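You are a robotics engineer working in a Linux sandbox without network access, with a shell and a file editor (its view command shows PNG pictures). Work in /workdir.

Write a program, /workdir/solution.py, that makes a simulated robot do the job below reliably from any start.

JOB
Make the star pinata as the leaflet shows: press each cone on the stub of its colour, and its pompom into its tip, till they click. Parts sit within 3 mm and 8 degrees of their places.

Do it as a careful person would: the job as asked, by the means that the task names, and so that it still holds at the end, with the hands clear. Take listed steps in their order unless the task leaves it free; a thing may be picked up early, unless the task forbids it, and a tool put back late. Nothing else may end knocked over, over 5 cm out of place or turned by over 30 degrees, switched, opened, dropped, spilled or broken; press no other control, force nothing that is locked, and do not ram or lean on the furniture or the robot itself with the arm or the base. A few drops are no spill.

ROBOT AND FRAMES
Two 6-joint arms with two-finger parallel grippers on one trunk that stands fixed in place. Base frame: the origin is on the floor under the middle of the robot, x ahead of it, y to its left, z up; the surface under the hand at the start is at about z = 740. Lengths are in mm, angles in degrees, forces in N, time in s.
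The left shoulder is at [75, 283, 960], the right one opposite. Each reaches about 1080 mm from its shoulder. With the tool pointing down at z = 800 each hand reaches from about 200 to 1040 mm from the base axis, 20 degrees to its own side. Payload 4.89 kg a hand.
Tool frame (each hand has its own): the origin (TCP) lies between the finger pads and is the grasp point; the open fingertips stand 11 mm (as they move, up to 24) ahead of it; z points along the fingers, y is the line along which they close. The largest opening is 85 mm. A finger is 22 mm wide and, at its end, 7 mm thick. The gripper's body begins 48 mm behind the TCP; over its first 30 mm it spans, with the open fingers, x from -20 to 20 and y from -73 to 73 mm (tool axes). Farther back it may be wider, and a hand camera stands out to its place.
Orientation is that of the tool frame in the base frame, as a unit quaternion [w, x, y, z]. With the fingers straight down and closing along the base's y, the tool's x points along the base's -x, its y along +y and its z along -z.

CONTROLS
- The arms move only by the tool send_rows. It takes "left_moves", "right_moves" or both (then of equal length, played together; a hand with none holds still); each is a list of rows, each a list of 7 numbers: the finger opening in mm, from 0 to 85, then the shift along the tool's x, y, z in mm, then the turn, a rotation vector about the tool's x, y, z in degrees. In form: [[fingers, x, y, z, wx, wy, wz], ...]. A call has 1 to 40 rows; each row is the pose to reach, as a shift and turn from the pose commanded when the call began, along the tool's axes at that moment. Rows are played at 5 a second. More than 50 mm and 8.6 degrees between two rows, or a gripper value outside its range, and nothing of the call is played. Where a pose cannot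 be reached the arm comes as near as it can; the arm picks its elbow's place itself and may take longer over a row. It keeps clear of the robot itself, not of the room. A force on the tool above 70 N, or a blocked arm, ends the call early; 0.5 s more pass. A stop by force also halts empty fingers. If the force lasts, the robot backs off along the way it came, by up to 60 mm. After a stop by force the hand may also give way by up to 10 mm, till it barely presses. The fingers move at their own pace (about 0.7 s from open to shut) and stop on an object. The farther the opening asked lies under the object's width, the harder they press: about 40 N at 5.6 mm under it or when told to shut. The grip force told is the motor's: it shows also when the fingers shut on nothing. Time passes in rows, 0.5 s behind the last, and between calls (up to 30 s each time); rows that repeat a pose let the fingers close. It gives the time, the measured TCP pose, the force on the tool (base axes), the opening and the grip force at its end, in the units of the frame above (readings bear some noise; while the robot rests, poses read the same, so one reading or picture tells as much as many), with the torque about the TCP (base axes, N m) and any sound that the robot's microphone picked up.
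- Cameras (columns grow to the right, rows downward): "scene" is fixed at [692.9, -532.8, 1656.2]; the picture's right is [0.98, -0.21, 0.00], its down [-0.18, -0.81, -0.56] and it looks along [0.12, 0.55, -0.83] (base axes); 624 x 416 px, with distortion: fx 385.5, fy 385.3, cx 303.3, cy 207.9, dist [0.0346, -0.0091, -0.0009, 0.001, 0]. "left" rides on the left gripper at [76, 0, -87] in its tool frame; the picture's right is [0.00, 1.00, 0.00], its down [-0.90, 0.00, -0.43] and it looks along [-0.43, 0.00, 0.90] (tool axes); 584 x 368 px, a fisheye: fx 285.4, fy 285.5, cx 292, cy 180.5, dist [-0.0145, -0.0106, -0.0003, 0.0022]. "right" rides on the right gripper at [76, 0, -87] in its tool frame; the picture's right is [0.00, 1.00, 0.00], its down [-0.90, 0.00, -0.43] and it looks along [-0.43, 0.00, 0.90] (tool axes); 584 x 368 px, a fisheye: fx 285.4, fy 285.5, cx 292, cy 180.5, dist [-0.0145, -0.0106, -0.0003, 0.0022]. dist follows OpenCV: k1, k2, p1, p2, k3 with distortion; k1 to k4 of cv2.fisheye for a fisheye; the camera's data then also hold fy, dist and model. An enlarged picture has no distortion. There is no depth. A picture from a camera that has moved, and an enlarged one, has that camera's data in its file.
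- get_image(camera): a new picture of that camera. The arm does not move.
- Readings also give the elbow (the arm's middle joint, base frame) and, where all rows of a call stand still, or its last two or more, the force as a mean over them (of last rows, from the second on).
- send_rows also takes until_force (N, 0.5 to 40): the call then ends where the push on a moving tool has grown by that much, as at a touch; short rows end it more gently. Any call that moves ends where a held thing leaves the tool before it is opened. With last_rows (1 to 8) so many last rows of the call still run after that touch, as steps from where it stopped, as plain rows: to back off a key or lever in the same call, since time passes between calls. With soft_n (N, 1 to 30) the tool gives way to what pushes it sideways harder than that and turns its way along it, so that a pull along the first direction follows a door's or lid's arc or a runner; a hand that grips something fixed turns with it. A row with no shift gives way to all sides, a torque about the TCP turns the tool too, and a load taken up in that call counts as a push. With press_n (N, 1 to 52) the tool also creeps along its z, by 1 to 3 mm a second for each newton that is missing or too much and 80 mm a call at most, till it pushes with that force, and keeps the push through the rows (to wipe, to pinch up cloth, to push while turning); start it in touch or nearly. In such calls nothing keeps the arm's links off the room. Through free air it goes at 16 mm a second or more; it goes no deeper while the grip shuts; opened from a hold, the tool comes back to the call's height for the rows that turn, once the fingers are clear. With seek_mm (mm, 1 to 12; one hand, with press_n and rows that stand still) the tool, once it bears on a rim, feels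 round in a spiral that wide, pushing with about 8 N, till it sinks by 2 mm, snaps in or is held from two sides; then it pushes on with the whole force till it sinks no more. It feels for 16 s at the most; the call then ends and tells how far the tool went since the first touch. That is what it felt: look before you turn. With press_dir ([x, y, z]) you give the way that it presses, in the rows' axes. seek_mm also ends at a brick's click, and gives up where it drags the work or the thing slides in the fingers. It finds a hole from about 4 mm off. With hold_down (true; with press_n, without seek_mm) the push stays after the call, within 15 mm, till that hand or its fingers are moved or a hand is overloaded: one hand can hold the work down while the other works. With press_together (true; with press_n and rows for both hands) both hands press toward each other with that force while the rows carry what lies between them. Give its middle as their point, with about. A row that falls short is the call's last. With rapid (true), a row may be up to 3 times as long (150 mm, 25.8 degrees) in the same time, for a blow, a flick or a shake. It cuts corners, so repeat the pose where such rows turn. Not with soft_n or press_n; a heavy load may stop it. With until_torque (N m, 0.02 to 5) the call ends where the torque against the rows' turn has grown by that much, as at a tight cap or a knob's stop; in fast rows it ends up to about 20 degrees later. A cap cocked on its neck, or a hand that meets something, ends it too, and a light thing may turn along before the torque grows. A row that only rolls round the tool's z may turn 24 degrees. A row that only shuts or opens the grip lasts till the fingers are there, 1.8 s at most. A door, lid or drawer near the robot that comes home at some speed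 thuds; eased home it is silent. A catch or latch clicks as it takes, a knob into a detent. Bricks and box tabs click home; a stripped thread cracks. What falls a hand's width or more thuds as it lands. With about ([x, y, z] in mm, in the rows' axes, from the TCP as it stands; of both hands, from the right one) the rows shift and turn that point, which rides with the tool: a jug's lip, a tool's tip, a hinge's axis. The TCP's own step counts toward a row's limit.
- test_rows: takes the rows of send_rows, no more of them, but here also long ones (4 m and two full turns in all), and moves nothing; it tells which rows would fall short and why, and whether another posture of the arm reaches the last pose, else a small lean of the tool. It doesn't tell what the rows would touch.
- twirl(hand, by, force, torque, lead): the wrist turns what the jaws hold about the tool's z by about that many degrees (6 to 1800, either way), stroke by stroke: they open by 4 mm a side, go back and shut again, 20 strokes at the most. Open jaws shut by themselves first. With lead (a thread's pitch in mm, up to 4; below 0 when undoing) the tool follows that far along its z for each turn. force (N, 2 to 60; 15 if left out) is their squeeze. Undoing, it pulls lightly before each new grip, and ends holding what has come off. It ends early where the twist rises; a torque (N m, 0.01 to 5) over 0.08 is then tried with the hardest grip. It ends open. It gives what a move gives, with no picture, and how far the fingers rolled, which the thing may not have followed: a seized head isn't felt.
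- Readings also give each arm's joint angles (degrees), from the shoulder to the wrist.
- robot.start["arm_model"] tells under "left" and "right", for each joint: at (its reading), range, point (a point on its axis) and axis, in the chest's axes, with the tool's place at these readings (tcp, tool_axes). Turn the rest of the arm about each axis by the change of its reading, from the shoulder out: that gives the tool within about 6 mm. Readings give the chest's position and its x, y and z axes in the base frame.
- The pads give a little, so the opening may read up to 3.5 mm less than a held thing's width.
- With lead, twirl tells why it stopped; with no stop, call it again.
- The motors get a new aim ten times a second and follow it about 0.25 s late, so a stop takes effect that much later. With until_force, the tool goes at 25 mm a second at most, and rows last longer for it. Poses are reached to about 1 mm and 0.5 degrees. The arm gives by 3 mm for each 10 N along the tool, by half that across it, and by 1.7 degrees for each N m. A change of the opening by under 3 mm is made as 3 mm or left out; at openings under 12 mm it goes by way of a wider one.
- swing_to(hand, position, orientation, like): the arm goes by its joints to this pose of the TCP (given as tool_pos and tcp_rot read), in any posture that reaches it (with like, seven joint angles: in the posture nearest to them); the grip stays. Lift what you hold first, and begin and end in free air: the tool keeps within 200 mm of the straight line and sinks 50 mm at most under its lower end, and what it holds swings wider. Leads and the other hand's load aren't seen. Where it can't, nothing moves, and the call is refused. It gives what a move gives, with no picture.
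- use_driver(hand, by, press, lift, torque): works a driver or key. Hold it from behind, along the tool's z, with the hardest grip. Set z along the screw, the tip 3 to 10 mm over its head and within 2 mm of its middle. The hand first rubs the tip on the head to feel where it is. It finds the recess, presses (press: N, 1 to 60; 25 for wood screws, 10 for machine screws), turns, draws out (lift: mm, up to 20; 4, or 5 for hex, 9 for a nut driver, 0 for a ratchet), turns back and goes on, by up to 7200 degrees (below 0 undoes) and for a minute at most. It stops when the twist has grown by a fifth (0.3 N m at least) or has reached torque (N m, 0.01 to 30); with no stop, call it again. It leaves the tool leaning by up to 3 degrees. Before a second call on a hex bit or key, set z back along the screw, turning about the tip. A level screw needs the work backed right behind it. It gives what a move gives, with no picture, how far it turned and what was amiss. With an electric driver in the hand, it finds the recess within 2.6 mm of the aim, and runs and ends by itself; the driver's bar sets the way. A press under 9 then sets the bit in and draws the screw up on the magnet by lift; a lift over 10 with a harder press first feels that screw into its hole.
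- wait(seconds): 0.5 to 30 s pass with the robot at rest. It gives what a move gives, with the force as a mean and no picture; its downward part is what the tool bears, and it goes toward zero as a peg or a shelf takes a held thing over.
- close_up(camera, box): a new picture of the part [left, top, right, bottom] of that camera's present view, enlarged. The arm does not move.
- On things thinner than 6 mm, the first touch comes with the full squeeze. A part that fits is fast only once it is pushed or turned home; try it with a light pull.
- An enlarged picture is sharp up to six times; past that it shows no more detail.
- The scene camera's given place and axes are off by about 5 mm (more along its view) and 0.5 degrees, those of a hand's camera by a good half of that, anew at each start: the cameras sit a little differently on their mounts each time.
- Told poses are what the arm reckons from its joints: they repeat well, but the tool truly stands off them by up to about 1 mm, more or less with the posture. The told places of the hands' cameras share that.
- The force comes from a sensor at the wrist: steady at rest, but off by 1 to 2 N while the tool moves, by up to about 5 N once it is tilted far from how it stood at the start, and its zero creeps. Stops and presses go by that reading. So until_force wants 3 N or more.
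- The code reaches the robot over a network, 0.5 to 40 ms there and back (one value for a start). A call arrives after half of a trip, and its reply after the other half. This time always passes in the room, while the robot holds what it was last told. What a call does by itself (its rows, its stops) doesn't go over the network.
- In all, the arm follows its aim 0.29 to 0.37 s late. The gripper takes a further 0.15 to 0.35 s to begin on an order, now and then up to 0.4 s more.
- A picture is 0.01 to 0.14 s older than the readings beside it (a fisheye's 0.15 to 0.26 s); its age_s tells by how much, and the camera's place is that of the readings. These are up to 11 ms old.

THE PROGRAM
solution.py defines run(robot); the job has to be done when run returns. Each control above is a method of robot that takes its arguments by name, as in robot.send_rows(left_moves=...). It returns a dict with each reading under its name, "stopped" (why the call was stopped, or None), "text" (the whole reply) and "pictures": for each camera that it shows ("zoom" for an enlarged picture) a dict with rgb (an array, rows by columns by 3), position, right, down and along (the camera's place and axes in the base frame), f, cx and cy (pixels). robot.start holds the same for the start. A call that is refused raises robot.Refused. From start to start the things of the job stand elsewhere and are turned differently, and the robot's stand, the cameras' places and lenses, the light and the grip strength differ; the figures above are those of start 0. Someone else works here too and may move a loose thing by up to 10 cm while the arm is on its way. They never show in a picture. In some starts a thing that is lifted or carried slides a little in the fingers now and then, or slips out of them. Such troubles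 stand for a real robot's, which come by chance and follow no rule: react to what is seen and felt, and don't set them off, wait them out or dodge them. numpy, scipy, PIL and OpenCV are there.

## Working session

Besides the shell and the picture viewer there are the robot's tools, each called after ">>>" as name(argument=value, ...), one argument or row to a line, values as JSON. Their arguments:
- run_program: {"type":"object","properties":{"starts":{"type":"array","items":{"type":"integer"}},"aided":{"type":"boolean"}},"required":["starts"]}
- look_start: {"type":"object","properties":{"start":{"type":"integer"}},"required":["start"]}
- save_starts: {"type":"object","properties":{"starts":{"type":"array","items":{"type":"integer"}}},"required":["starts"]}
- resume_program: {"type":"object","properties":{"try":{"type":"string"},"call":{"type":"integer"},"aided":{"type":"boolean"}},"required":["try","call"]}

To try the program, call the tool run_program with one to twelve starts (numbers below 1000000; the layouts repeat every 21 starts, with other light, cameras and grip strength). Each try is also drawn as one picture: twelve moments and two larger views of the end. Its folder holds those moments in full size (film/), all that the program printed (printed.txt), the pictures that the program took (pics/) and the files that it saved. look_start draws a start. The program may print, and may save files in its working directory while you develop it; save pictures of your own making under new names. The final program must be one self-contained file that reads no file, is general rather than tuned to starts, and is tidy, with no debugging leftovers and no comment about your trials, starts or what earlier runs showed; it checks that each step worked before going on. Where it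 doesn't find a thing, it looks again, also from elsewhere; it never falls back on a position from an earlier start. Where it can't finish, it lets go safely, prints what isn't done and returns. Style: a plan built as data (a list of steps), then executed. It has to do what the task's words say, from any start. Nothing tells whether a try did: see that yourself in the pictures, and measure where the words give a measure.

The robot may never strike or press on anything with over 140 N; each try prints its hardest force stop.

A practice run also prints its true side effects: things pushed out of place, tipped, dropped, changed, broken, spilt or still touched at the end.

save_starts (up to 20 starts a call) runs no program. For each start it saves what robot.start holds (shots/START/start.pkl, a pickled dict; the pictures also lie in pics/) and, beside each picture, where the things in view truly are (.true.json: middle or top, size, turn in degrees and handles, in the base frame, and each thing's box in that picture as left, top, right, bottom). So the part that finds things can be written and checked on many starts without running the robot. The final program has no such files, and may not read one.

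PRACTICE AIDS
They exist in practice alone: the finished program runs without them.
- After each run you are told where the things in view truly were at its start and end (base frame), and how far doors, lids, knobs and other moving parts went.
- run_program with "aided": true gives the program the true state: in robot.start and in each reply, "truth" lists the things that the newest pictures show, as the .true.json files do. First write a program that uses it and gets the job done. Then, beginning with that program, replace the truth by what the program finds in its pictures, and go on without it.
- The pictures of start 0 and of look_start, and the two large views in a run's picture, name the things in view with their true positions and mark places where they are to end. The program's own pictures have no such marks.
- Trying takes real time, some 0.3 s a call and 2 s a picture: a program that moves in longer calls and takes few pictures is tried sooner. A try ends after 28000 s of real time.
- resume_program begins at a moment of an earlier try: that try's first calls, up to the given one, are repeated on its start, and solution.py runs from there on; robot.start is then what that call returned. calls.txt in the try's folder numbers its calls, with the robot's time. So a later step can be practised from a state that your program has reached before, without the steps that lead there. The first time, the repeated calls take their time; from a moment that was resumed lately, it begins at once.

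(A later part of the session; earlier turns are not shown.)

```bash
cd /workdir; cat src/20_space.py; cat src/30_view.py
```

```text
# ------------------------------------------------------------------ free space

class Solids:
    """Obstacles as tapered rods, balls and boxes, standing on the table."""

    def __init__(self, floor=TABLE):
        self.floor = floor
        self.rods, self.balls, self.boxes = [], [], []

    def add_profile(self, pose, profile):
        for (s0, r0), (s1, r1) in zip(profile, profile[1:]):
            self.rods.append(np.r_[pose.p + s0 * pose.z, pose.z, s1 - s0, r0, r1])

    def add_part(self, kind, pose):
        if kind == "cone":
            self.add_profile(pose, CONE)
        else:
            self.balls.append(np.r_[pose.p, BALL])
            self.add_profile(pose, [(-PEG_END, PEG_RADIUS), (0.0, PEG_RADIUS)])

    def add_pot(self, pose, fitted):
        self.balls.append(np.r_[pose.p, POT_RADIUS])
        self.add_profile(pose, [(-POT_HEIGHT, POT_RADIUS), (8 - POT_HEIGHT, POT_RADIUS), (-50.0, 22.0)])
        for colour in COLOURS:
            stub = pose.times(stub_pose(colour))
            self.add_profile(stub, FLANGE)
            if ("cone", colour) not in fitted:
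                self.add_profile(stub, PLUG)
        for kind, colour in fitted:
            self.add_part(kind, pose.times(stub_pose(colour, SEAT[kind])))

    def distance(self, points):
        """Distance of each point from the nearest solid (negative inside)."""
        least = points[:, 2] - self.floor
        square = (points ** 2).sum(1)[:, None]
        if self.rods:
            rod = np.array(self.rods)
            base, axis, length, r0, r1 = rod[:, :3], rod[:, 3:6], rod[:, 6], rod[:, 7], rod[:, 8]
            s = points @ axis.T - (base * axis).sum(1)
            off = np.sqrt(np.maximum(square - 2 * points @ base.T + (base ** 2).sum(1) - s * s, 0))
            slope = (r1 - r0) / length
            side = (off - r0 - slope * np.clip(s, 0, length)) / np.hypot(1, slope)
            end = np.maximum(-s, s - length)
            gap = np.where((side > 0) & (end > 0), np.hypot(side, end), np.maximum(side, end))
            least = np.minimum(least, gap.min(1))
        if self.balls:
            ball = np.array(self.balls)
            far = np.sqrt(np.maximum(square - 2 * points @ ball[:, :3].T + (ball[:, :3] ** 2).sum(1), 0))
            least = np.minimum(least, (far - ball[:, 3]).min(1))
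        for pose, half in self.boxes:
            q = np.abs((points - pose.p) @ pose.R) - half
            least = np.minimum(least, np.linalg.norm(np.maximum(q, 0), axis=1) + np.minimum(q.max(1), 0))
        return least

    def clearance(self, balls):
        """The least gap between the solids and balls given as rows (x, y, z, radius)."""
        group = np.arange(len(balls)) // 12  # only groups whose first ball is near enough are measured in full
        lead = balls[::12]
        near = self.distance(lead[:, :3])
        offset = balls[:, :3] - lead[group, :3]
        close = balls[near[group] - np.sqrt((offset * offset).sum(1)) - balls[:, 3] <= (near - lead[:, 3]).min() + 1e-6]
        return float((self.distance(close[:, :3]) - close[:, 3]).min())


def fingertip(gap):
    """How far the fingertips stand ahead of the tool's origin."""
    return float(np.interp(gap, [0, 25, 40, 50, 65, 85], [24.6, 24.5, 23.2, 21.6, 18.3, 11.5]))


def finger_boxes(gap):
    """The fingers' boxes in the tool frame, as (low corner, high corner, point spacing)."""
    tip, g = fingertip(gap), gap / 2
    one = [((-11, g, tip - 38), (11, g + 7, tip), 3.7),
           ((-9, g + 7, tip - 38), (9, g + 13.5, tip - 6), 8),
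           ((-19, g - 1, tip - 58), (19, g + 14, tip - 38), 11),
           ((-14, g + 14, tip - 62), (14, g + 34, tip - 42), 11),
           ((-19, g + 10, -92), (19, 67 + gap / 14, tip - 62), 16)]
    return one + [((lo[0], -hi[1], lo[2]), (hi[0], -lo[1], hi[2]), step) for lo, hi, step in one]


BODY_BOXES = [((-20, -42, -102), (20, 42, -47), 14),
              ((-55, -19, -121), (-30, 19, -82), 14),
              ((64, -21, -116), (99, 21, -81), 14),
              ((36, -10, -126), (70, 10, -104), 20)]
_hand_balls = {}


def hand_balls(gap):
    """The hand's surface in the tool frame; all but the pads keep a few mm more room."""
    gap = round(gap)
    if gap not in _hand_balls:
        rows = [[0, 0, -back, 41] for back in range(140, 240, 20)]
        rows += [[*point, 4] for point in revolve([(-102, 37.5), (-118, 37.5)], 16)]
        for lo, hi, step in finger_boxes(gap) + BODY_BOXES:
            ticks = [np.linspace(a, b, math.ceil((b - a) / step) + 1) for a, b in zip(lo, hi)]
            grid = np.array(list(itertools.product(*ticks)))
            skin = grid[(np.isclose(grid, lo) | np.isclose(grid, hi)).any(1)]
            rows += [[*point, 0 if step < 10 else step / 4] for point in skin]
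        _hand_balls[gap] = np.array(rows, float)
    return _hand_balls[gap]


# The hand in a few large balls, as the other arm has to reckon with it.
HAND_BULK = np.array([[0, y, z, r] for y, z, r in [(0, 0, 26), (-35, 0, 26), (35, 0, 26), (-45, -40, 36), (45, -40, 36),
                                                   (-45, -80, 36), (45, -80, 36), (0, -60, 36), (0, -110, 56),
                                                   (0, -160, 44), (0, -200, 44)]] + [[80, 0, -98, 32]], float)


def placed(balls, pose):
    return np.c_[pose.apply(balls[:, :3]), balls[:, 3]]


def part_balls(kind):
    """A part's shape as balls in its own frame."""
    if kind == "cone":
        return np.c_[revolve([(s, cone_radius(s)) for s in np.linspace(0, CONE[-1][0], 9)], 12), np.zeros(108)]
    return np.array([[0, 0, 0, BALL]] + [[0, 0, -s, PEG_RADIUS] for s in (15, 19, 22, 25)], float)


# ------------------------------------------------------------------ arms

def eased(count):
    """Shares of a way, at most 1 / count apart, that begin and end slowly."""
    pace = np.ones(count) if count < 3 else np.r_[0.3, 0.7, np.ones(count - 2), 0.7, 0.3]
    return np.cumsum(pace) / pace.sum()


class Arm:
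    """Closed-form kinematics of one arm, measured from the model that the robot gives."""

    LIMITS = np.array([[-120, 120], [-70, 104], [15, 156], [-55, 262], [22, 158], [-168, 168]], float)
    SPACING = np.array([np.roll([1 - t, t, 0, 0, 0, 0, 0], first) for first, count in ((0, 8), (2, 4), (4, 4), (6, 1))
                        for t in np.linspace(0, 1, count)])

    def __init__(self, start, side):
        model = start["arm_model"][side]
        chest = np.array(start["chest position"], float)
        point = np.array(model["point"], float) + chest
        axis = np.array(model["axis"], float)
        self.side = 1.0 if side == "left" else -1.0
        self.base = point[0]
        self.upper = norm(cross(point[3] - point[1], axis[1]))
        self.fore = norm(cross(point[4] - point[3], axis[1]))
        self.elbow_offset = (point[3] - point[0]) @ axis[1]
        self.offset = (point[5] - point[0]) @ axis[1]
        self.wrist = abs((point[6] - point[5]) @ axis[5])
        self.tool = abs((np.array(model["tcp"]) + chest - point[5]) @ np.array(model["tool_axes"][2]))

    def plane(self, p, z):
        """The last wrist joint, the arm plane's azimuth and normal, and the middle wrist axis."""
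        last = p - self.tool * z
        d = last - self.base
        azimuth = azimuth_of(d) - math.degrees(math.asin(self.offset / max(math.hypot(d[0], d[1]), 200.0)))
        across = heading(azimuth + 90)
        return last, azimuth, across, unit(cross(z, across))

    def roll(self, pose):
        link = self.plane(pose.p, pose.z)[3]
        return math.degrees(math.atan2(link @ pose.R[:, 1], -link @ pose.R[:, 0]))

    def rolled(self, p, z, roll):
        """The tool pose at p along z with the last joint at the given angle."""
        return Pose(p, frame(z, spin(z * roll) @ -self.plane(p, z)[3]))

    def joints(self, pose):
        """The joint angles at a tool pose, or None if the arm is too short or too long for it."""
        last, azimuth, across, link = self.plane(pose.p, pose.z)
        ahead, middle = heading(azimuth), last - self.wrist * link - self.base
        x, h = middle @ ahead, middle[2]
        c = (x * x + h * h - self.upper ** 2 - self.fore ** 2) / (2 * self.upper * self.fore)
        if abs(c) > 1 or norm((last - self.base)[:2]) < 220:
            return None
        bend = math.acos(c)
        lift = math.atan2(x, h) - math.atan2(self.fore * math.sin(bend), self.upper + self.fore * c)
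        pitch = (math.degrees(lift + bend + math.atan2(link[2], link @ ahead)) + 76) % 360 - 76
        roll = math.atan2(link @ pose.R[:, 1], -link @ pose.R[:, 0])
        return np.array([azimuth, math.degrees(lift), math.degrees(bend), pitch, angle(pose.z, across), math.degrees(roll)])

    def reaches(self, pose, slack=0.0):
        joints = self.joints(pose)
        return joints is not None and bool((np.abs(joints - np.clip(joints, *self.LIMITS.T)) <= slack).all())

    def links(self, pose):
        """The forearm and the wrist as balls."""
        last, azimuth, across, link = self.plane(pose.p, pose.z)
        joints, middle = self.joints(pose), last - self.wrist * link
        elbow = self.base + self.elbow_offset * across + self.upper * heading(azimuth, 30 if joints is None else 90 - joints[1])
        first = middle + (self.elbow_offset - self.offset) * across
        ends = np.array([elbow, first, first + 20 * self.side * across, middle, middle - 20 * link, last, last - 20 * pose.z])
        return np.c_[self.SPACING @ ends, np.full(len(self.SPACING), 49.0)]

    def path(self, a, b, step=30.0, turn=7.0):
        """Poses from a to b: the tool goes straight and its last joint turns evenly."""
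        tilt, roll_a, roll_b = swing(a.z, b.z), self.roll(a), self.roll(b)

        def at(t):
            return self.rolled(a.p + t * (b.p - a.p), spin(tilt * t) @ a.z, roll_a + t * (roll_b - roll_a))

        probe = [at(t) for t in np.linspace(0, 1, 7)]
        fastest = 6 * max(norm(spin_of(u.R.T @ v.R)) for u, v in zip(probe, probe[1:]))
        count = max(1, math.ceil(max(norm(b.p - a.p) / step, fastest / turn)))
        return at, count


class Hand:
    """One hand: its readings, its moves and its camera."""

    def __init__(self, rig, side):
        self.rig, self.side = rig, side
        self.arm = Arm(rig.robot.start, side)
        self.opening = min(85.0, self.gap)
        self.lens = rig.robot.start["pictures"][side]
        self.mount = self.pose.inverse().times(camera_pose(self.lens))
        self.mount_error = np.zeros(6)
        self.load = None  # the held part and its pose in the tool frame

    def reading(self, name):
        return self.rig.state[f"{self.side}_{name}"]

    @property
    def pose(self):
        w, x, y, z = self.reading("tcp_rot")
        return Pose(np.array(self.reading("tool_pos"), float), Rotation.from_quat([x, y, z, w]).as_matrix())

    @property
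    def gap(self):
        return float(self.reading("finger_gap"))

    @property
    def force(self):
        return np.array(self.reading("force"), float)

    def balls(self, pose, gap, load=None):
        """Hand, arm and load as balls with the tool at a pose within reach."""
        rows = [placed(hand_balls(gap), pose), self.arm.links(pose)]
        if load:
            (kind, _), held = load
            rows.append(placed(part_balls(kind), pose.times(held)))
        return np.vstack(rows)

    def bulk(self):
        return np.vstack([placed(HAND_BULK, self.pose), self.arm.links(self.pose)])

    def play(self, poses, **options):
        """Sends the poses as rows; tells whether all were played."""
        for first in range(0, len(poses), 40):
            back = self.pose.inverse()
            steps = [back.times(pose) for pose in poses[first:first + 40]]
            rows = [[float(v) for v in (self.opening, *step.p, *spin_of(step.R))] for step in steps]
            if self.rig.call("send_rows", **{self.side + "_moves": rows}, **options)["stopped"]:
                return False
        return True

    def move(self, *goals, step=42.0, turn=7.5, settle=1, **options):
        """Goes straight from pose to pose, easing in and out; tells whether nothing stopped it."""
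        poses = []
        for start, goal in zip((self.pose,) + goals, goals):
            at, count = self.arm.path(start, goal, step, turn)
            poses += map(at, eased(count) if step > 8 else np.arange(1, count + 1) / count)
        while poses:
            # A call's rows stay well under half a turn from its start.
            turned = [norm(spin_of(self.pose.R.T @ pose.R)) > 150 for pose in poses[:38]] + [True]
            batch, poses = poses[:turned.index(True)], poses[turned.index(True):]
            if not self.play(batch + batch[-1:] * settle, **options):
                return False
            if norm(self.pose.p - batch[-1].p) > 25:
                raise Trouble(f"the {self.side} arm fell short")
        return True

    @property
    def grips(self):
        """Whether something keeps the fingers from the opening asked."""
        return self.gap - self.opening > 1.5

    def set_gap(self, opening):
        self.opening = max(0.0, float(opening))
        self.play([self.pose] * 2)

    def aim(self, target, direction, distance, x_hint, above=6.0):
        """The tool pose whose camera sees the target from that direction, clear of the fingers."""
        sight = frame(-unit(direction), x_hint)
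        ray = self.mount.R @ np.array([0, -math.sin(math.radians(above)), math.cos(math.radians(above))])
        R = sight @ frame(ray, np.array([1.0, 0, 0])).T
        return Pose(target + distance * unit(direction) - R @ self.mount.p, R)

    def look(self, target=None, half=None):
        """An enlarged picture of the ball about the target, or of the whole middle of the view."""
        height, width = self.lens["rgb"].shape[:2]
        if target is None:
            u, v, size = self.lens["cx"], height / 2, height / 2
        else:
            ray = self.pose.times(self.mount).inverse().apply(target)
            u, v = self.lens["f"] * math.radians(angle(ray, UP)) * unit(ray[:2]) + [self.lens["cx"], self.lens["cy"]]
            size = np.clip(self.lens["f"] * half / norm(ray), 30, height / 2)
        u, v = np.clip(u, size, width - size), np.clip(v, size, height - size)
        box = [int(u - size), int(v - size), int(u + size), int(v + size)]
        picture = self.rig.call("close_up", camera=self.side, box=box)["pictures"]["zoom"]
        view = View(picture, self.side, self.mount_error)
        for hand in self.rig.hands.values():
            view.hide(hand.pose, finger_boxes(hand.gap) + BODY_BOXES[:1 if hand is self else 4], target)
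        return view


class Rig:
    """The robot, its latest readings and what its microphone has picked up."""

    def __init__(self, robot):
        self.robot, self.state, self.clicks = robot, dict(robot.start), 0
        self.hands = {side: Hand(self, side) for side in ("left", "right")}

    def call(self, name, **arguments):
        try:
            reply = getattr(self.robot, name)(**arguments)
        except self.robot.Refused as refusal:
            raise Trouble(f"{name} was refused: {refusal}") from refusal
        self.state.update(reply)
        heard = " ".join(line for line in reply["text"].splitlines() if line.startswith("heard"))
        self.clicks += "snap" in heard or "click" in heard
        return reply

    def nudge(self, ways, by):
        """Shifts the aims of the hands together, each along its own direction."""
        shares = np.linspace(0, by, math.ceil(abs(by) / 4) + 1)[1:]
        moves = {hand.side + "_moves": [[hand.opening, *map(float, share * way @ hand.pose.R), 0, 0, 0] for share in (*shares, by)]
                 for hand, way in ways.items()}
        self.call("send_rows", **moves)

    def other(self, hand):
        return self.hands["right" if hand.side == "left" else "left"]


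# ------------------------------------------------------------------ pictures

def camera_pose(picture):
    axes = np.array([picture["right"], picture["down"], picture["along"]], float).T
    return Pose(np.array(picture["position"], float), Rotation.from_matrix(axes).as_matrix())


class View:
    """An enlarged picture with its camera and a colour label for each pixel."""

    def __init__(self, picture, side, mount_error):
        self.side, self.told = side, camera_pose(picture)
        self.f, self.centre = float(picture["f"]), np.array([picture["cx"], picture["cy"]], float)
        self.correct(mount_error)
        self.rgb = np.asarray(picture["rgb"], np.float32) / 255
        self.hidden = np.zeros(self.rgb.shape[:2], np.uint8)
        hue, saturation, value = cv2.split(cv2.cvtColor(cv2.GaussianBlur(self.rgb, (0, 0), 0.8), cv2.COLOR_RGB2HSV))
        masks = {colour: (np.abs(wrap(hue - h)) < width) & (saturation > least) & (value > 0.1)
                 for colour, (h, width, least) in COLOURS.items()}
        masks["wood"] = (np.abs(hue - 27) < 16) & (saturation > 0.2) & (value > 0.15) & ~masks["orange"] & ~masks["yellow"]
        masks["white"] = (saturation < 0.2) & (value > 0.8 * np.median(value))
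        self.mask = {name: mask.astype(np.uint8) for name, mask in masks.items()}

    def correct(self, error):
        self.camera = self.told.times(Pose(np.array(error[:3], float), spin(error[3:])))

    def project(self, points):
        v = (points - self.camera.p) @ self.camera.R
        return v[..., :2] / np.maximum(v[..., 2:], 5.0) * self.f + self.centre

    def rays(self, pixels):
        pixels = np.asarray(pixels, float)
        v = np.concatenate([(pixels - self.centre) / self.f, np.ones(pixels.shape[:-1] + (1,))], -1)
        return v @ self.camera.R.T / np.linalg.norm(v, axis=-1, keepdims=True)

    def on_level(self, pixels, z):
        rays = self.rays(pixels)
        return self.camera.p + rays * (z - self.camera.p[2]) / np.minimum(rays[..., 2:], -1e-3)

    def scale(self, point):
        """Pixels to the mm at a point."""
        return self.f / max((point - self.camera.p) @ self.camera.z, 5.0)

    def sample(self, image, pixels, outside=0.0):
        grid = np.asarray(pixels, np.float32)
        flat = grid.reshape(-1, grid.shape[-2], 2)
        blocks = [cv2.remap(image, flat[i:i + 30000], None, cv2.INTER_LINEAR, borderValue=[outside] * 3)
                  for i in range(0, len(flat), 30000)]
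        return np.concatenate(blocks).reshape(grid.shape[:-1] + image.shape[2:])

    def sees(self, points):
        pixels = np.atleast_2d(self.project(points))
        return self.sample(self.hidden, pixels, 1) == 0

    def paint(self, points, canvas=None):
        """The filled outline of a convex body."""
        canvas = np.zeros_like(self.hidden) if canvas is None else canvas
        pixels = np.clip(self.project(points), -20000, 20000).astype(np.float32)
        cv2.fillConvexPoly(canvas, np.round(cv2.convexHull(pixels) * 4).astype(np.int32), 1, shift=2)
        return canvas

    def without(self, bodies):
        """The same view with these convex bodies marked as hiding what lies behind them."""
        view = copy.copy(self)
        view.hidden = self.hidden.copy()
        for points in bodies:
            if ((points - self.camera.p) @ self.camera.z).min() > 10:
                self.paint(points, view.hidden)
        return view

    def hide(self, pose, boxes, target):
        """Marks what the boxes of a hand cover, as far as they are nearer than the target."""
        reach = np.inf if target is None else norm(target - self.camera.p) + 6
        for lo, hi, _ in boxes:
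            corners = pose.apply(list(itertools.product(*zip(np.subtract(lo, 1), np.add(hi, 1)))))
            ahead = (corners - self.camera.p) @ self.camera.z
            if ahead.min() > 10 and norm(corners.mean(0) - self.camera.p) < reach:
                self.paint(corners, self.hidden)

    def edges(self, pieces, index, reach):
        """Finds the picture's edges across the outline of one convex piece.

        Gives for each edge two of the piece's points with the share between them, the
        outline's normal, and the edge's pixel. A piece without a colour takes any edge.
        """
        points, colour = pieces[index]
        pixels = self.project(points)
        hull = cv2.convexHull(pixels.astype(np.float32), returnPoints=False)[:, 0]
        if len(hull) < 3 or np.ptp(pixels, axis=0).max() > 4000:
            return None
        follow = np.roll(hull, -1)
        run = pixels[follow] - pixels[hull]
        length = np.maximum(np.linalg.norm(run, axis=1), 1e-6)
        start = np.r_[0, np.cumsum(length)]
        along = np.arange(0, start[-1], np.clip(start[-1] / 150, 2.5, 8.0))
        k = np.searchsorted(start, along, "right") - 1
        share = (along - start[k]) / length[k]
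        spot = pixels[hull[k]] + run[k] * share[:, None]
        normal = np.c_[run[k, 1], -run[k, 0]] / length[k, None]
        normal *= np.sign(((spot - pixels.mean(0)) * normal).sum(1))[:, None]

        cover = self.hidden.copy()
        for other, (body, tint) in enumerate(pieces):
            if other != index and tint is not None and (tint == colour or colour is None):
                self.paint(body, cover)
        free = self.sample(cover, spot + 1.5 * normal, 1) == 0
        reach = max(2.0, round(reach * self.scale(points.mean(0))))
        offset = np.arange(-reach - 4, reach + 4.1, 0.5)
        line = spot[:, None] + normal[:, None] * offset[None, :, None]
        profile = self.sample(self.rgb, line)
        slope = np.linalg.norm(profile[:, 4:] - profile[:, :-4], axis=2) ** 2
        slope = np.pad(slope, ((0, 0), (2, 2)))
        if colour is None:
            score = np.sqrt(slope) / (profile.mean((1, 2))[:, None] + 0.05) / 0.12
            nearness = 1 - 0.5 * (offset / reach) ** 2
        else:
            inside = self.sample(self.mask[colour].astype(np.float32), line, 0.5)
            inside[self.sample(self.hidden, line) > 0] = 0.5
            score = cv2.filter2D(inside, -1, np.r_[np.ones(7), 0, -np.ones(7)][None] / 7)
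            nearness = 1 - 0.15 * np.abs(offset) / reach
        best = np.argmax((score * nearness)[:, 8:-8], 1) + 8
        good = free & (score[np.arange(len(best)), best] > 0.75)
        window = best[:, None] + np.arange(-5, 6)
        weight = np.take_along_axis(slope, window, 1)
        weight = np.maximum(weight - 0.3 * weight.max(1, keepdims=True), 0) + 1e-12
        edge = spot + normal * ((weight * offset[window]).sum(1) / weight.sum(1))[:, None]
        if not good.any():
            return None
        return hull[k][good], follow[k][good], share[good], normal[good], edge[good]


Fit = namedtuple("Fit", "x gaps")


def fit_outlines(views, bodies, place, spread, reaches, start=None):
    """Moves bodies till their outlines lie on the pictures' edges.

    bodies are lists of pieces; place(x) gives their poses (and may correct the cameras).
    x is held near zero with the given spread; the reaches (mm) narrow the search in turn.
    The result's gaps tell, for each body, how far the edges lie from its outline.
    """
    spread = np.asarray(spread, float)
    x = np.zeros(len(spread)) if start is None else np.array(start, float)
    for reach in reaches:
        poses, found = place(x), []
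        pieces = [(pose.apply(points), colour) for pose, body in zip(poses, bodies) for points, colour in body]
        for b, body in enumerate(bodies):
            for view in views:
                rows = []
                for i, (points, _) in enumerate(body, sum(map(len, bodies[:b]))):
                    hit = view.edges(pieces, i, reach)
                    if hit:
                        first, second, share, normal, edge = hit
                        rows.append(np.c_[points[first] + (points[second] - points[first]) * share[:, None],
                                          normal, edge])
                if rows:
                    rows = np.vstack(rows)
                    found.append((b, view, rows, view.scale(poses[b].apply(rows[:, :3].mean(0)))))

        def gaps(x):
            poses = place(x)
            return [((view.project(poses[b].apply(rows[:, :3])) - rows[:, 5:]) * rows[:, 3:5]).sum(1) / scale
                    for b, view, rows, scale in found]

        def residuals(x):
            tolerance = max(0.25, reach / 4)
            gap = np.concatenate(gaps(x) + [np.zeros(0)]) / tolerance
            return np.r_[0.5 * np.sign(gap) * np.sqrt(np.log1p(gap ** 2)), x / spread]

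        x = least_squares(residuals, x, x_scale=spread, diff_step=None, max_nfev=8).x
    final = gaps(x)
    return Fit(x, [np.concatenate([g for g, item in zip(final, found) if item[0] == b] + [np.zeros(0)])
                   for b in range(len(bodies))])


def support(gaps, within=0.8):
    """How many edges agree with an outline."""
    return int((np.abs(gaps) < within).sum())


def nudged(pose, x):
    """The pose shifted by x[:3] and leant by x[3:5] about its own x and y."""
    return Pose(pose.p + x[:3], pose.R @ spin([x[3], x[4], 0]))


def slid(pot, x):
    """The pot shifted on the table by x[:2] and turned by x[2]."""
    return Pose(pot.p + [x[0], x[1], 0], spin([0, 0, x[2]]) @ pot.R)


def likeness(views, points, colour):
    """How well the colour fills a convex body's outline and ends there: 0 to 1, or None if unseen."""
    scores = []
    for view in views:
        if ((points - view.camera.p) @ view.camera.z).min() < 30:
            continue
        hull = cv2.convexHull(view.project(points).astype(np.float32))[:, 0]
        rim = math.ceil(5 * view.scale(points[0]))
        low = np.maximum(np.floor(hull.min(0)).astype(int) - rim, 0)
        high = np.minimum(np.ceil(hull.max(0)).astype(int) + rim + 1, view.hidden.shape[::-1])
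        if (high <= low).any():
            continue
        window = np.s_[low[1]:high[1], low[0]:high[0]]
        corners = np.round((hull - low) * 4).astype(np.int32)
        shape = cv2.fillConvexPoly(np.zeros_like(view.hidden[window]), corners, 1, shift=2)
        around = cv2.polylines(shape.copy(), [corners], True, 1, 2 * rim, shift=2) > shape
        shown = view.hidden[window] == 0
        inside, tinted = shown & (shape > 0), shown & (view.mask[colour][window] > 0)
        if inside.sum() > 0.45 * cv2.contourArea(hull):
            scores.append((inside & tinted).sum() / (inside.sum() + (around & tinted).sum()))
    return float(np.mean(scores)) if scores else None
```

```bash
cd /workdir; cat src/40_find.py
```

```text
# ------------------------------------------------------------------ finding things

WORK_AREA = ((520.0, -760.0), (1120.0, 760.0))  # what the arms can reach of the table's level


def blobs(view, colour, level, least, most):
    """Middles, on the given level, of the colour's patches that measure least to most mm2."""
    _, _, stats, middles = cv2.connectedComponentsWithStats(view.mask[colour] * (view.hidden == 0).astype(np.uint8))
    for area, pixel in zip(stats[1:, cv2.CC_STAT_AREA], middles[1:]):
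        point = view.on_level(pixel, level)
        inside = (point[:2] > WORK_AREA[0]).all() and (point[:2] < WORK_AREA[1]).all()
        if inside and least < area / view.scale(point) ** 2 < most:
            yield pixel


def find_pot(views, fitted, height):
    """The pot's pose, from the colours of its stubs or cones; None if it isn't in the views."""
    out = {colour: 100.0 if ("cone", colour) in fitted else 66.0 for colour in COLOURS}
    yaws = np.radians(np.arange(0, 360, 5.0))
    offsets = np.array(list(itertools.product(np.arange(-24, 25, 4.0), repeat=2)))
    best, best_score = None, 0.5
    for view in views:
        for pixel in blobs(view, TOP, height + out[TOP], 600, 9000):
            middles = np.c_[view.on_level(pixel, height + out[TOP])[:2] + offsets, np.full(len(offsets), height)]
            score, count = 0.0, 1.0
            for colour in COLOURS:
                for x, y, z in stub_pose(colour, out[colour]).apply(revolve([(0, 9.0)], 4)):
                    turned = np.c_[x * np.cos(yaws) - y * np.sin(yaws), x * np.sin(yaws) + y * np.cos(yaws), z + 0 * yaws]
                    for other in views:
                        pixels = other.project(middles[:, None] + turned)
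                        shown = other.sample(other.hidden, pixels, 1) == 0
                        score, count = score + shown * other.sample(other.mask[colour], pixels), count + shown
            score = score / np.maximum(count, 20)
            if score.max() > best_score:
                i, j = np.unravel_index(np.argmax(score), score.shape)
                best, best_score = pot_pose(*middles[i, :2], math.degrees(yaws[j]), height), score.max()
    if best is None:
        return None
    return slid(best, fit_outlines(views, [pot_pieces(fitted)], lambda x: [slid(best, x)], [8, 8, 8], (9, 5, 2.5, 1.2)).x)


def pot_likeness(view, pot, fitted):
    """How well a view shows the pot's nearer stubs or cones at this pose: 0 to 1."""
    scores = []
    for colour in COLOURS:
        stub = pot.times(stub_pose(colour))
        if stub.z @ unit(view.camera.p - pot.p) > 0.1:
            profile = FLANGE + ([(SEAT["cone"] + s, r) for s, r in CONE] if ("cone", colour) in fitted else PLUG)
            scores.append(likeness([view], stub.apply(revolve(profile, 20)), colour))
    scores = sorted(score for score in scores if score is not None)
    return float(np.mean(scores[len(scores) // 2:])) if scores else 0.0


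def fit_cameras(views, pot):
    """The pot's pose and each hand camera's mounting error, from views of the bare pot."""
    def errors(x):
        return {"left": x[4:10], "right": x[10:16]}

    def place(x):
        for view in views:
            view.correct(errors(x)[view.side])
        return [slid(pot, x).shifted(x[3] * UP)]

    x = fit_outlines(views, [pot_pieces([])], place, [10, 10, 10, 1] + [4, 4, 4, 0.4, 0.4, 0.4] * 2, (8, 4, 2, 1, 1)).x
    return place(x)[0], errors(x)


def guesses(view, kind, colour):
    """Poses that a part may have if it makes one of the view's patches of its colour."""
    if kind == "pompom":
        for pixel in blobs(view, colour, TABLE + BALL, 200, 1500):
            for lift in (0.0, BOARDS[kind][1]):
                yield Pose(view.on_level(pixel, TABLE + BALL + lift), np.eye(3))
        return
    for pixel in blobs(view, colour, TABLE + 25, 500, 6000):
        yield Pose(view.on_level(pixel, TABLE + 45) - 38 * UP, np.eye(3))
        for azimuth in range(0, 360, 15):
            yield Pose(view.on_level(pixel, TABLE + 21), frame(heading(azimuth, -7))).backed(48)


def refit(views, kind, colour, pose, reaches, spread=(6.0, 10.0)):
    """The pose near the given one at which a cone or a pompom's ball fits the pictures best."""
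    points = OUTLINE["cone"] if kind == "cone" else OUTLINE["ball"]
    shift, lean = spread
    rise = shift if len(views) > 1 else min(shift, 3.0 if kind == "cone" else 1.0)
    fit = fit_outlines(views, [[(points, colour)]], lambda x: [nudged(pose, x)],
                       [shift, shift, rise] + [lean if kind == "cone" else 1e-3] * 2, reaches)
    return nudged(pose, fit.x)


def find_part(views, kind, colour, prior=None):
    """The pose of a loose part and how like it the pictures are there (a pompom's axis stays open)."""
    points = OUTLINE["cone"] if kind == "cone" else OUTLINE["ball"]

    def rated(poses):
        scores = [likeness(views, pose.apply(points), colour) or 0.0 for pose in poses]
        return [(scores[i], poses[i]) for i in np.argsort(scores)[::-1] if scores[i] > 0.2]

    poses = [pose for view in views for pose in guesses(view, kind, colour)]
    tries = [pose for _, pose in rated(poses)[:3]] + [pose for _, pose in rated([prior] if prior else [])]
    fits = rated([refit(views, kind, colour, pose, (9, 5, 2.5, 1.5)) for pose in tries])
    return fits[0] if fits else (0.0, None)


def fringe_lines(view, centre, colour):
    """Normals, line directions and weights of the slits and tiers seen on a pompom's ball."""
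    scale = view.scale(centre)
    grey = cv2.GaussianBlur(np.log(view.rgb.max(2) + 0.03), (0, 0), max(0.6, 0.1 * scale))
    gx, gy = cv2.Scharr(grey, -1, 1, 0), cv2.Scharr(grey, -1, 0, 1)
    tensor = cv2.GaussianBlur(np.dstack([gx * gx - gy * gy, 2 * gx * gy, gx * gx + gy * gy]), (0, 0), max(0.8, 0.3 * scale))
    normals = DIRECTIONS[DIRECTIONS @ unit(view.camera.p - centre) > 0.42]
    points = centre + normals * (BALL + FRINGE) / 2
    shown = view.sees(points) & (view.sample(cv2.erode(view.mask[colour], np.ones((5, 5))), view.project(points)) > 0)
    if shown.sum() < 30:
        return np.zeros((0, 7))
    normals, pixels = normals[shown], view.project(points[shown])
    a, b, power = view.sample(tensor, pixels).T + 1e-9
    turn = 0.5 * np.arctan2(b, a)
    lines = np.cross(np.cross(view.rays(pixels), view.rays(pixels + np.c_[-np.sin(turn), np.cos(turn)])), normals)
    weight = (a * a + b * b) / power ** 2 * np.minimum(np.sqrt(power / np.median(power)), 2)
    return np.c_[normals, lines / np.linalg.norm(lines, axis=1, keepdims=True), weight]


def fringe_score(axes, lines):
    """How well the fringe runs along the meridians and parallels about each axis (at most 1)."""
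    u, v = axes @ lines[:, 3:6].T, axes @ np.cross(lines[:, :3], lines[:, 3:6]).T
    return (2 * ((u * u - v * v) / (u * u + v * v + 1e-3)) ** 2 - 1) @ lines[:, 6] / (lines[:, 6].sum() + 1e-9)


def peg_score(view, centre, colour, axes):
    """Evidence in one view for a peg that points against each of the axes."""
    spine = centre - axes[:, None] * np.linspace(BALL_FLAT + 1.5, PEG_END - 2.5, 9)[None, :, None]
    sight = spine - view.camera.p
    sight /= np.linalg.norm(sight, axis=2, keepdims=True)
    across = np.cross(sight, axes[:, None])
    breadth = np.linalg.norm(across, axis=2)
    across /= breadth[..., None] + 1e-9
    depth = ((spine - centre) * sight).sum(2)
    clear = np.linalg.norm(spine - centre - depth[..., None] * sight, axis=2) > FRINGE + 0.5
    shown = (clear | (depth < 0)) & (view.sample(view.hidden, view.project(spine), 1) == 0)
    grey = np.log(view.rgb + 0.04)
    steps = []
    for side in (across, -across):
        inner, middle, outer, beyond = (view.sample(grey, view.project(spine + side * (PEG_RADIUS + out)))
                                        for out in (-1.6, -0.55, 0.55, 1.6))
        steps.append(np.linalg.norm(middle - outer, axis=2)
                     - 0.35 * np.linalg.norm(outer - beyond, axis=2) - 0.1 * np.linalg.norm(inner - middle, axis=2))
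    first, second = np.clip(np.array(steps) / 0.2, 0, 1)
    tinted = view.sample(view.mask[colour], view.project(spine))
    evidence = np.where(clear, (0.3 * (first + second) + np.minimum(first, second) - 0.5) * breadth, 0.5) - 1.2 * tinted
    return (evidence * shown).mean(1)


def find_axis(views, centre, colour, plausible):
    """A pompom's axis from its fringe and its peg; plausible(axes) rates axes beforehand."""
    lines = np.vstack([fringe_lines(view, centre, colour) for view in views])
    coarse = DIRECTIONS[::2]
    rating = fringe_score(coarse, lines[::2]) + plausible(coarse)
    grid = np.array(list(itertools.product(np.arange(-14, 14.1, 1.4), repeat=2)))
    options = []
    for _ in range(3):
        seed = coarse[np.argmax(rating)]
        rating[coarse @ seed > 0.93] = -np.inf
        axes = np.c_[np.tan(np.radians(grid)), np.ones(len(grid))] @ frame(seed).T
        axes /= np.linalg.norm(axes, axis=1, keepdims=True)
        score = fringe_score(axes, lines) + plausible(axes) + sum(peg_score(view, centre, colour, axes) for view in views)
        options.append((score.max(), axes[np.argmax(score)]))
    return max(options, key=lambda option: option[0])[1]


def resting_axes(centre):
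    """Rates a resting pompom's axes: the peg can't reach into the table; mostly it lies on it or stands."""
    def plausible(axes):
        tip = centre[2] - PEG_END * axes[:, 2]
        return 0.15 * (np.abs(tip - TABLE - 2) < 3) - 2.0 * (tip < TABLE - 3) - 0.3 * (tip > centre[2] + 14)
    return plausible


def resting_pompom(views, colour, centre):
    """The pose of a loose pompom whose ball has been found."""
    pose = Pose(centre, frame(find_axis(views, centre, colour, resting_axes(centre))))
    spread = [2, 2, 2 if len(views) > 1 else 0.7, 4, 4]
    pose = nudged(pose, fit_outlines(views, [part_pieces(("pompom", colour))], lambda x: [nudged(pose, x)], spread, (2, 1.5, 1)).x)
    return Pose(pose.p, np.eye(3)) if angle(pose.z, UP) < 12 else pose


def after_slip(views, part, pose, tool):
    """A held part's rough pose: it may have slid or turned between the fingers."""
    kind, colour = part
    if kind == "pompom":
        centre = refit(views, kind, colour, pose, (8, 4, 2)).p
        axis = find_axis(views, centre, colour, lambda axes: 0.5 * (axes @ pose.z - 1) - 2.0 * (axes @ pose.z < 0.3))
        return Pose(centre, spin(swing(pose.z, axis)) @ pose.R)
    pads, options = tool.p + 12 * tool.z, []
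    for turn, x, z in itertools.product(range(-32, 33, 8), (-7, 0, 7), (-7, 0, 7)):
        R = spin(tool.R[:, 1] * turn)
        slipped = Pose(pads + R @ (pose.p - pads) + tool.R @ [x, 0, z], R @ pose.R)
        score = likeness(views, slipped.apply(OUTLINE[kind][::2]), colour) or 0.0
        options.append((score - abs(turn) / 600 - math.hypot(x, z) / 300, slipped))
    return max(options, key=lambda option: option[0])[1]


def fit_joint(views, part, pose, pot, fitted):
    """The poses of a part and of the pot that is to take it, from a picture by one hand or by each."""
    eyes = [view.camera for view in views]

    def place(x):
        for view, eye in zip(views[1:], eyes[1:]):
            view.camera = eye.shifted(x[11:])  # the two arms don't quite agree on where things are
        return [nudged(pose, x), Pose(pot.p + x[5:8], spin(x[8:11]) @ pot.R)]

    spread = [4, 4, 4, 6, 6] + [4, 4, 1, 1, 1, 3] + [0.7] * 3
    reaches = (7, 4, 2, 1.2) if part[0] == "cone" else (4, 2, 1.5, 1)
    return place(fit_outlines(views, [part_pieces(part), pot_pieces(fitted)], place, spread, reaches).x)


def top_view(view, low, high, level, step):
    """The pixels of a level grid (rows along x, columns along y) and which of them are in sight."""
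    x, y = np.meshgrid(np.arange(low[0], high[0], step), np.arange(low[1], high[1], step), indexing="ij")
    pixels = view.project(np.dstack([x, y, np.full_like(x, level)]))
    return pixels, view.sample(view.hidden, pixels, 1) == 0


def board_corners(kind, pose, layers=(0.0,)):
    """Corners of a board, whose pose lies in the middle of its top."""
    side, thickness = BOARDS[kind]
    return pose.apply([(x * side / 2, y * side / 2, -depth * thickness) for x in (-1, 1) for y in (-1, 1) for depth in layers])


def find_board(views, kind, near):
    """A board's pose about a place: it is a little yellower than the table and has sharp edges."""
    (side, thickness), step = BOARDS[kind], 2.0
    low, level = near[:2] - 290, TABLE + thickness
    tint, sharp, count = 0.0, 0.0, 1e-3
    for view in views:
        pixels, shown = top_view(view, low, low + 580, level, step)
        wood = shown & (view.sample(cv2.erode(view.mask["wood"], np.ones((3, 3))), pixels) > 0)
        if wood.sum() < 2000:
            continue
        red, green, blue = cv2.split(cv2.GaussianBlur(view.sample(view.rgb, pixels), (0, 0), 0.7))
        yellow = (green - blue) / np.maximum(red - blue, 0.02)
        grey = np.log(green + 0.03)
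        detail = grey - cv2.GaussianBlur(grey, (0, 0), 1.5)
        slopes = np.dstack([cv2.Sobel(detail, -1, 0, 1), cv2.Sobel(detail, -1, 1, 0)])
        tint = tint + wood * np.clip((yellow - np.median(yellow[wood])) / 0.1, -0.6, 1.2)
        sharp = sharp + wood[..., None] * slopes / 0.12
        count = count + wood
    if np.ndim(count) == 0:
        return None
    tint, sharp = tint / count, sharp / count[..., None]
    x, y = np.meshgrid(*[np.arange(-90, 91) * step] * 2, indexing="ij")
    best, best_score = None, 0.15
    for yaw in np.arange(0, 90, 1.5):
        ahead, left = heading(yaw)[:2], heading(yaw + 90)[:2]
        u, v = np.abs(x * ahead[0] + y * ahead[1]), np.abs(x * left[0] + y * left[1])
        out = np.maximum(u, v) - side / 2
        band = np.clip(-out / step, -1, 1) * (np.abs(out) < 20)
        score = cv2.filter2D(tint, -1, band / (band > 0).sum(), borderType=cv2.BORDER_CONSTANT)
        for normal, part in ((ahead, u >= v), (left, u < v)):
            line = np.clip(1 - np.abs(out) / step, 0, 1) * part
            score += cv2.filter2D(np.minimum(np.abs(sharp @ normal), 1), -1, 0.35 * line / line.sum(),
                                  borderType=cv2.BORDER_CONSTANT)
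        if score.max() > best_score:
            middle = low + step * np.array(np.unravel_index(np.argmax(score), score.shape))
            best, best_score = Pose(np.r_[middle, level], spin([0, 0, yaw])), score.max()
    return best


def largest_patch(views, name, low, high, closing):
    """The convex outline (x, y) of the largest patch of a colour on the table's level."""
    step, found = 4.0, False
    for view in views:
        pixels, shown = top_view(view, low, high, TABLE, step)
        patch = (shown & (view.sample(view.mask[name], pixels) > 0)).astype(np.uint8)
        found = found | (cv2.morphologyEx(patch, cv2.MORPH_OPEN, np.ones((closing, closing))) > 0)
    count, labels, stats, _ = cv2.connectedComponentsWithStats(found.astype(np.uint8))
    if count < 2 or stats[1:, cv2.CC_STAT_AREA].max() < 400:
        return None
    cells = np.argwhere(labels == 1 + np.argmax(stats[1:, cv2.CC_STAT_AREA]))
    return cv2.convexHull((cells * step + low).astype(np.float32))


def find_table(views):
    return largest_patch(views, "wood", np.array([400.0, -1000.0]), (1200.0, 1000.0), 6)


def find_leaflet(views):
    """The leaning leaflet as a box (pose, half sizes), from its lower edge on the table."""
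    outline = largest_patch(views, "white", np.array([850.0, -600.0]), (1300.0, 700.0), 3)
    if outline is None:
        return None
    corners = cv2.approxPolyDP(outline, 10, True)[:, 0].astype(float)
    sides = [(a, b) for a, b in zip(corners, np.roll(corners, -1, 0))
             if abs((b - a)[1]) > abs((b - a)[0]) and min(a[0], b[0]) < corners[:, 0].min() + 30]
    if not sides:
        return None
    first, second = sorted(max(sides, key=lambda side: norm(side[1] - side[0])), key=lambda corner: corner[0])
    width, height, lean = LEAFLET
    along = np.r_[unit(second - first), 0.0]
    upward = heading(azimuth_of(along) - math.copysign(90, along[1]), 90 - lean)
    middle = np.r_[first, TABLE] + along * width / 2 + upward * height / 2
    return Pose(middle, frame(upward, along)), np.array([width / 2 + 15, 12.0, height / 2 + 10])
```

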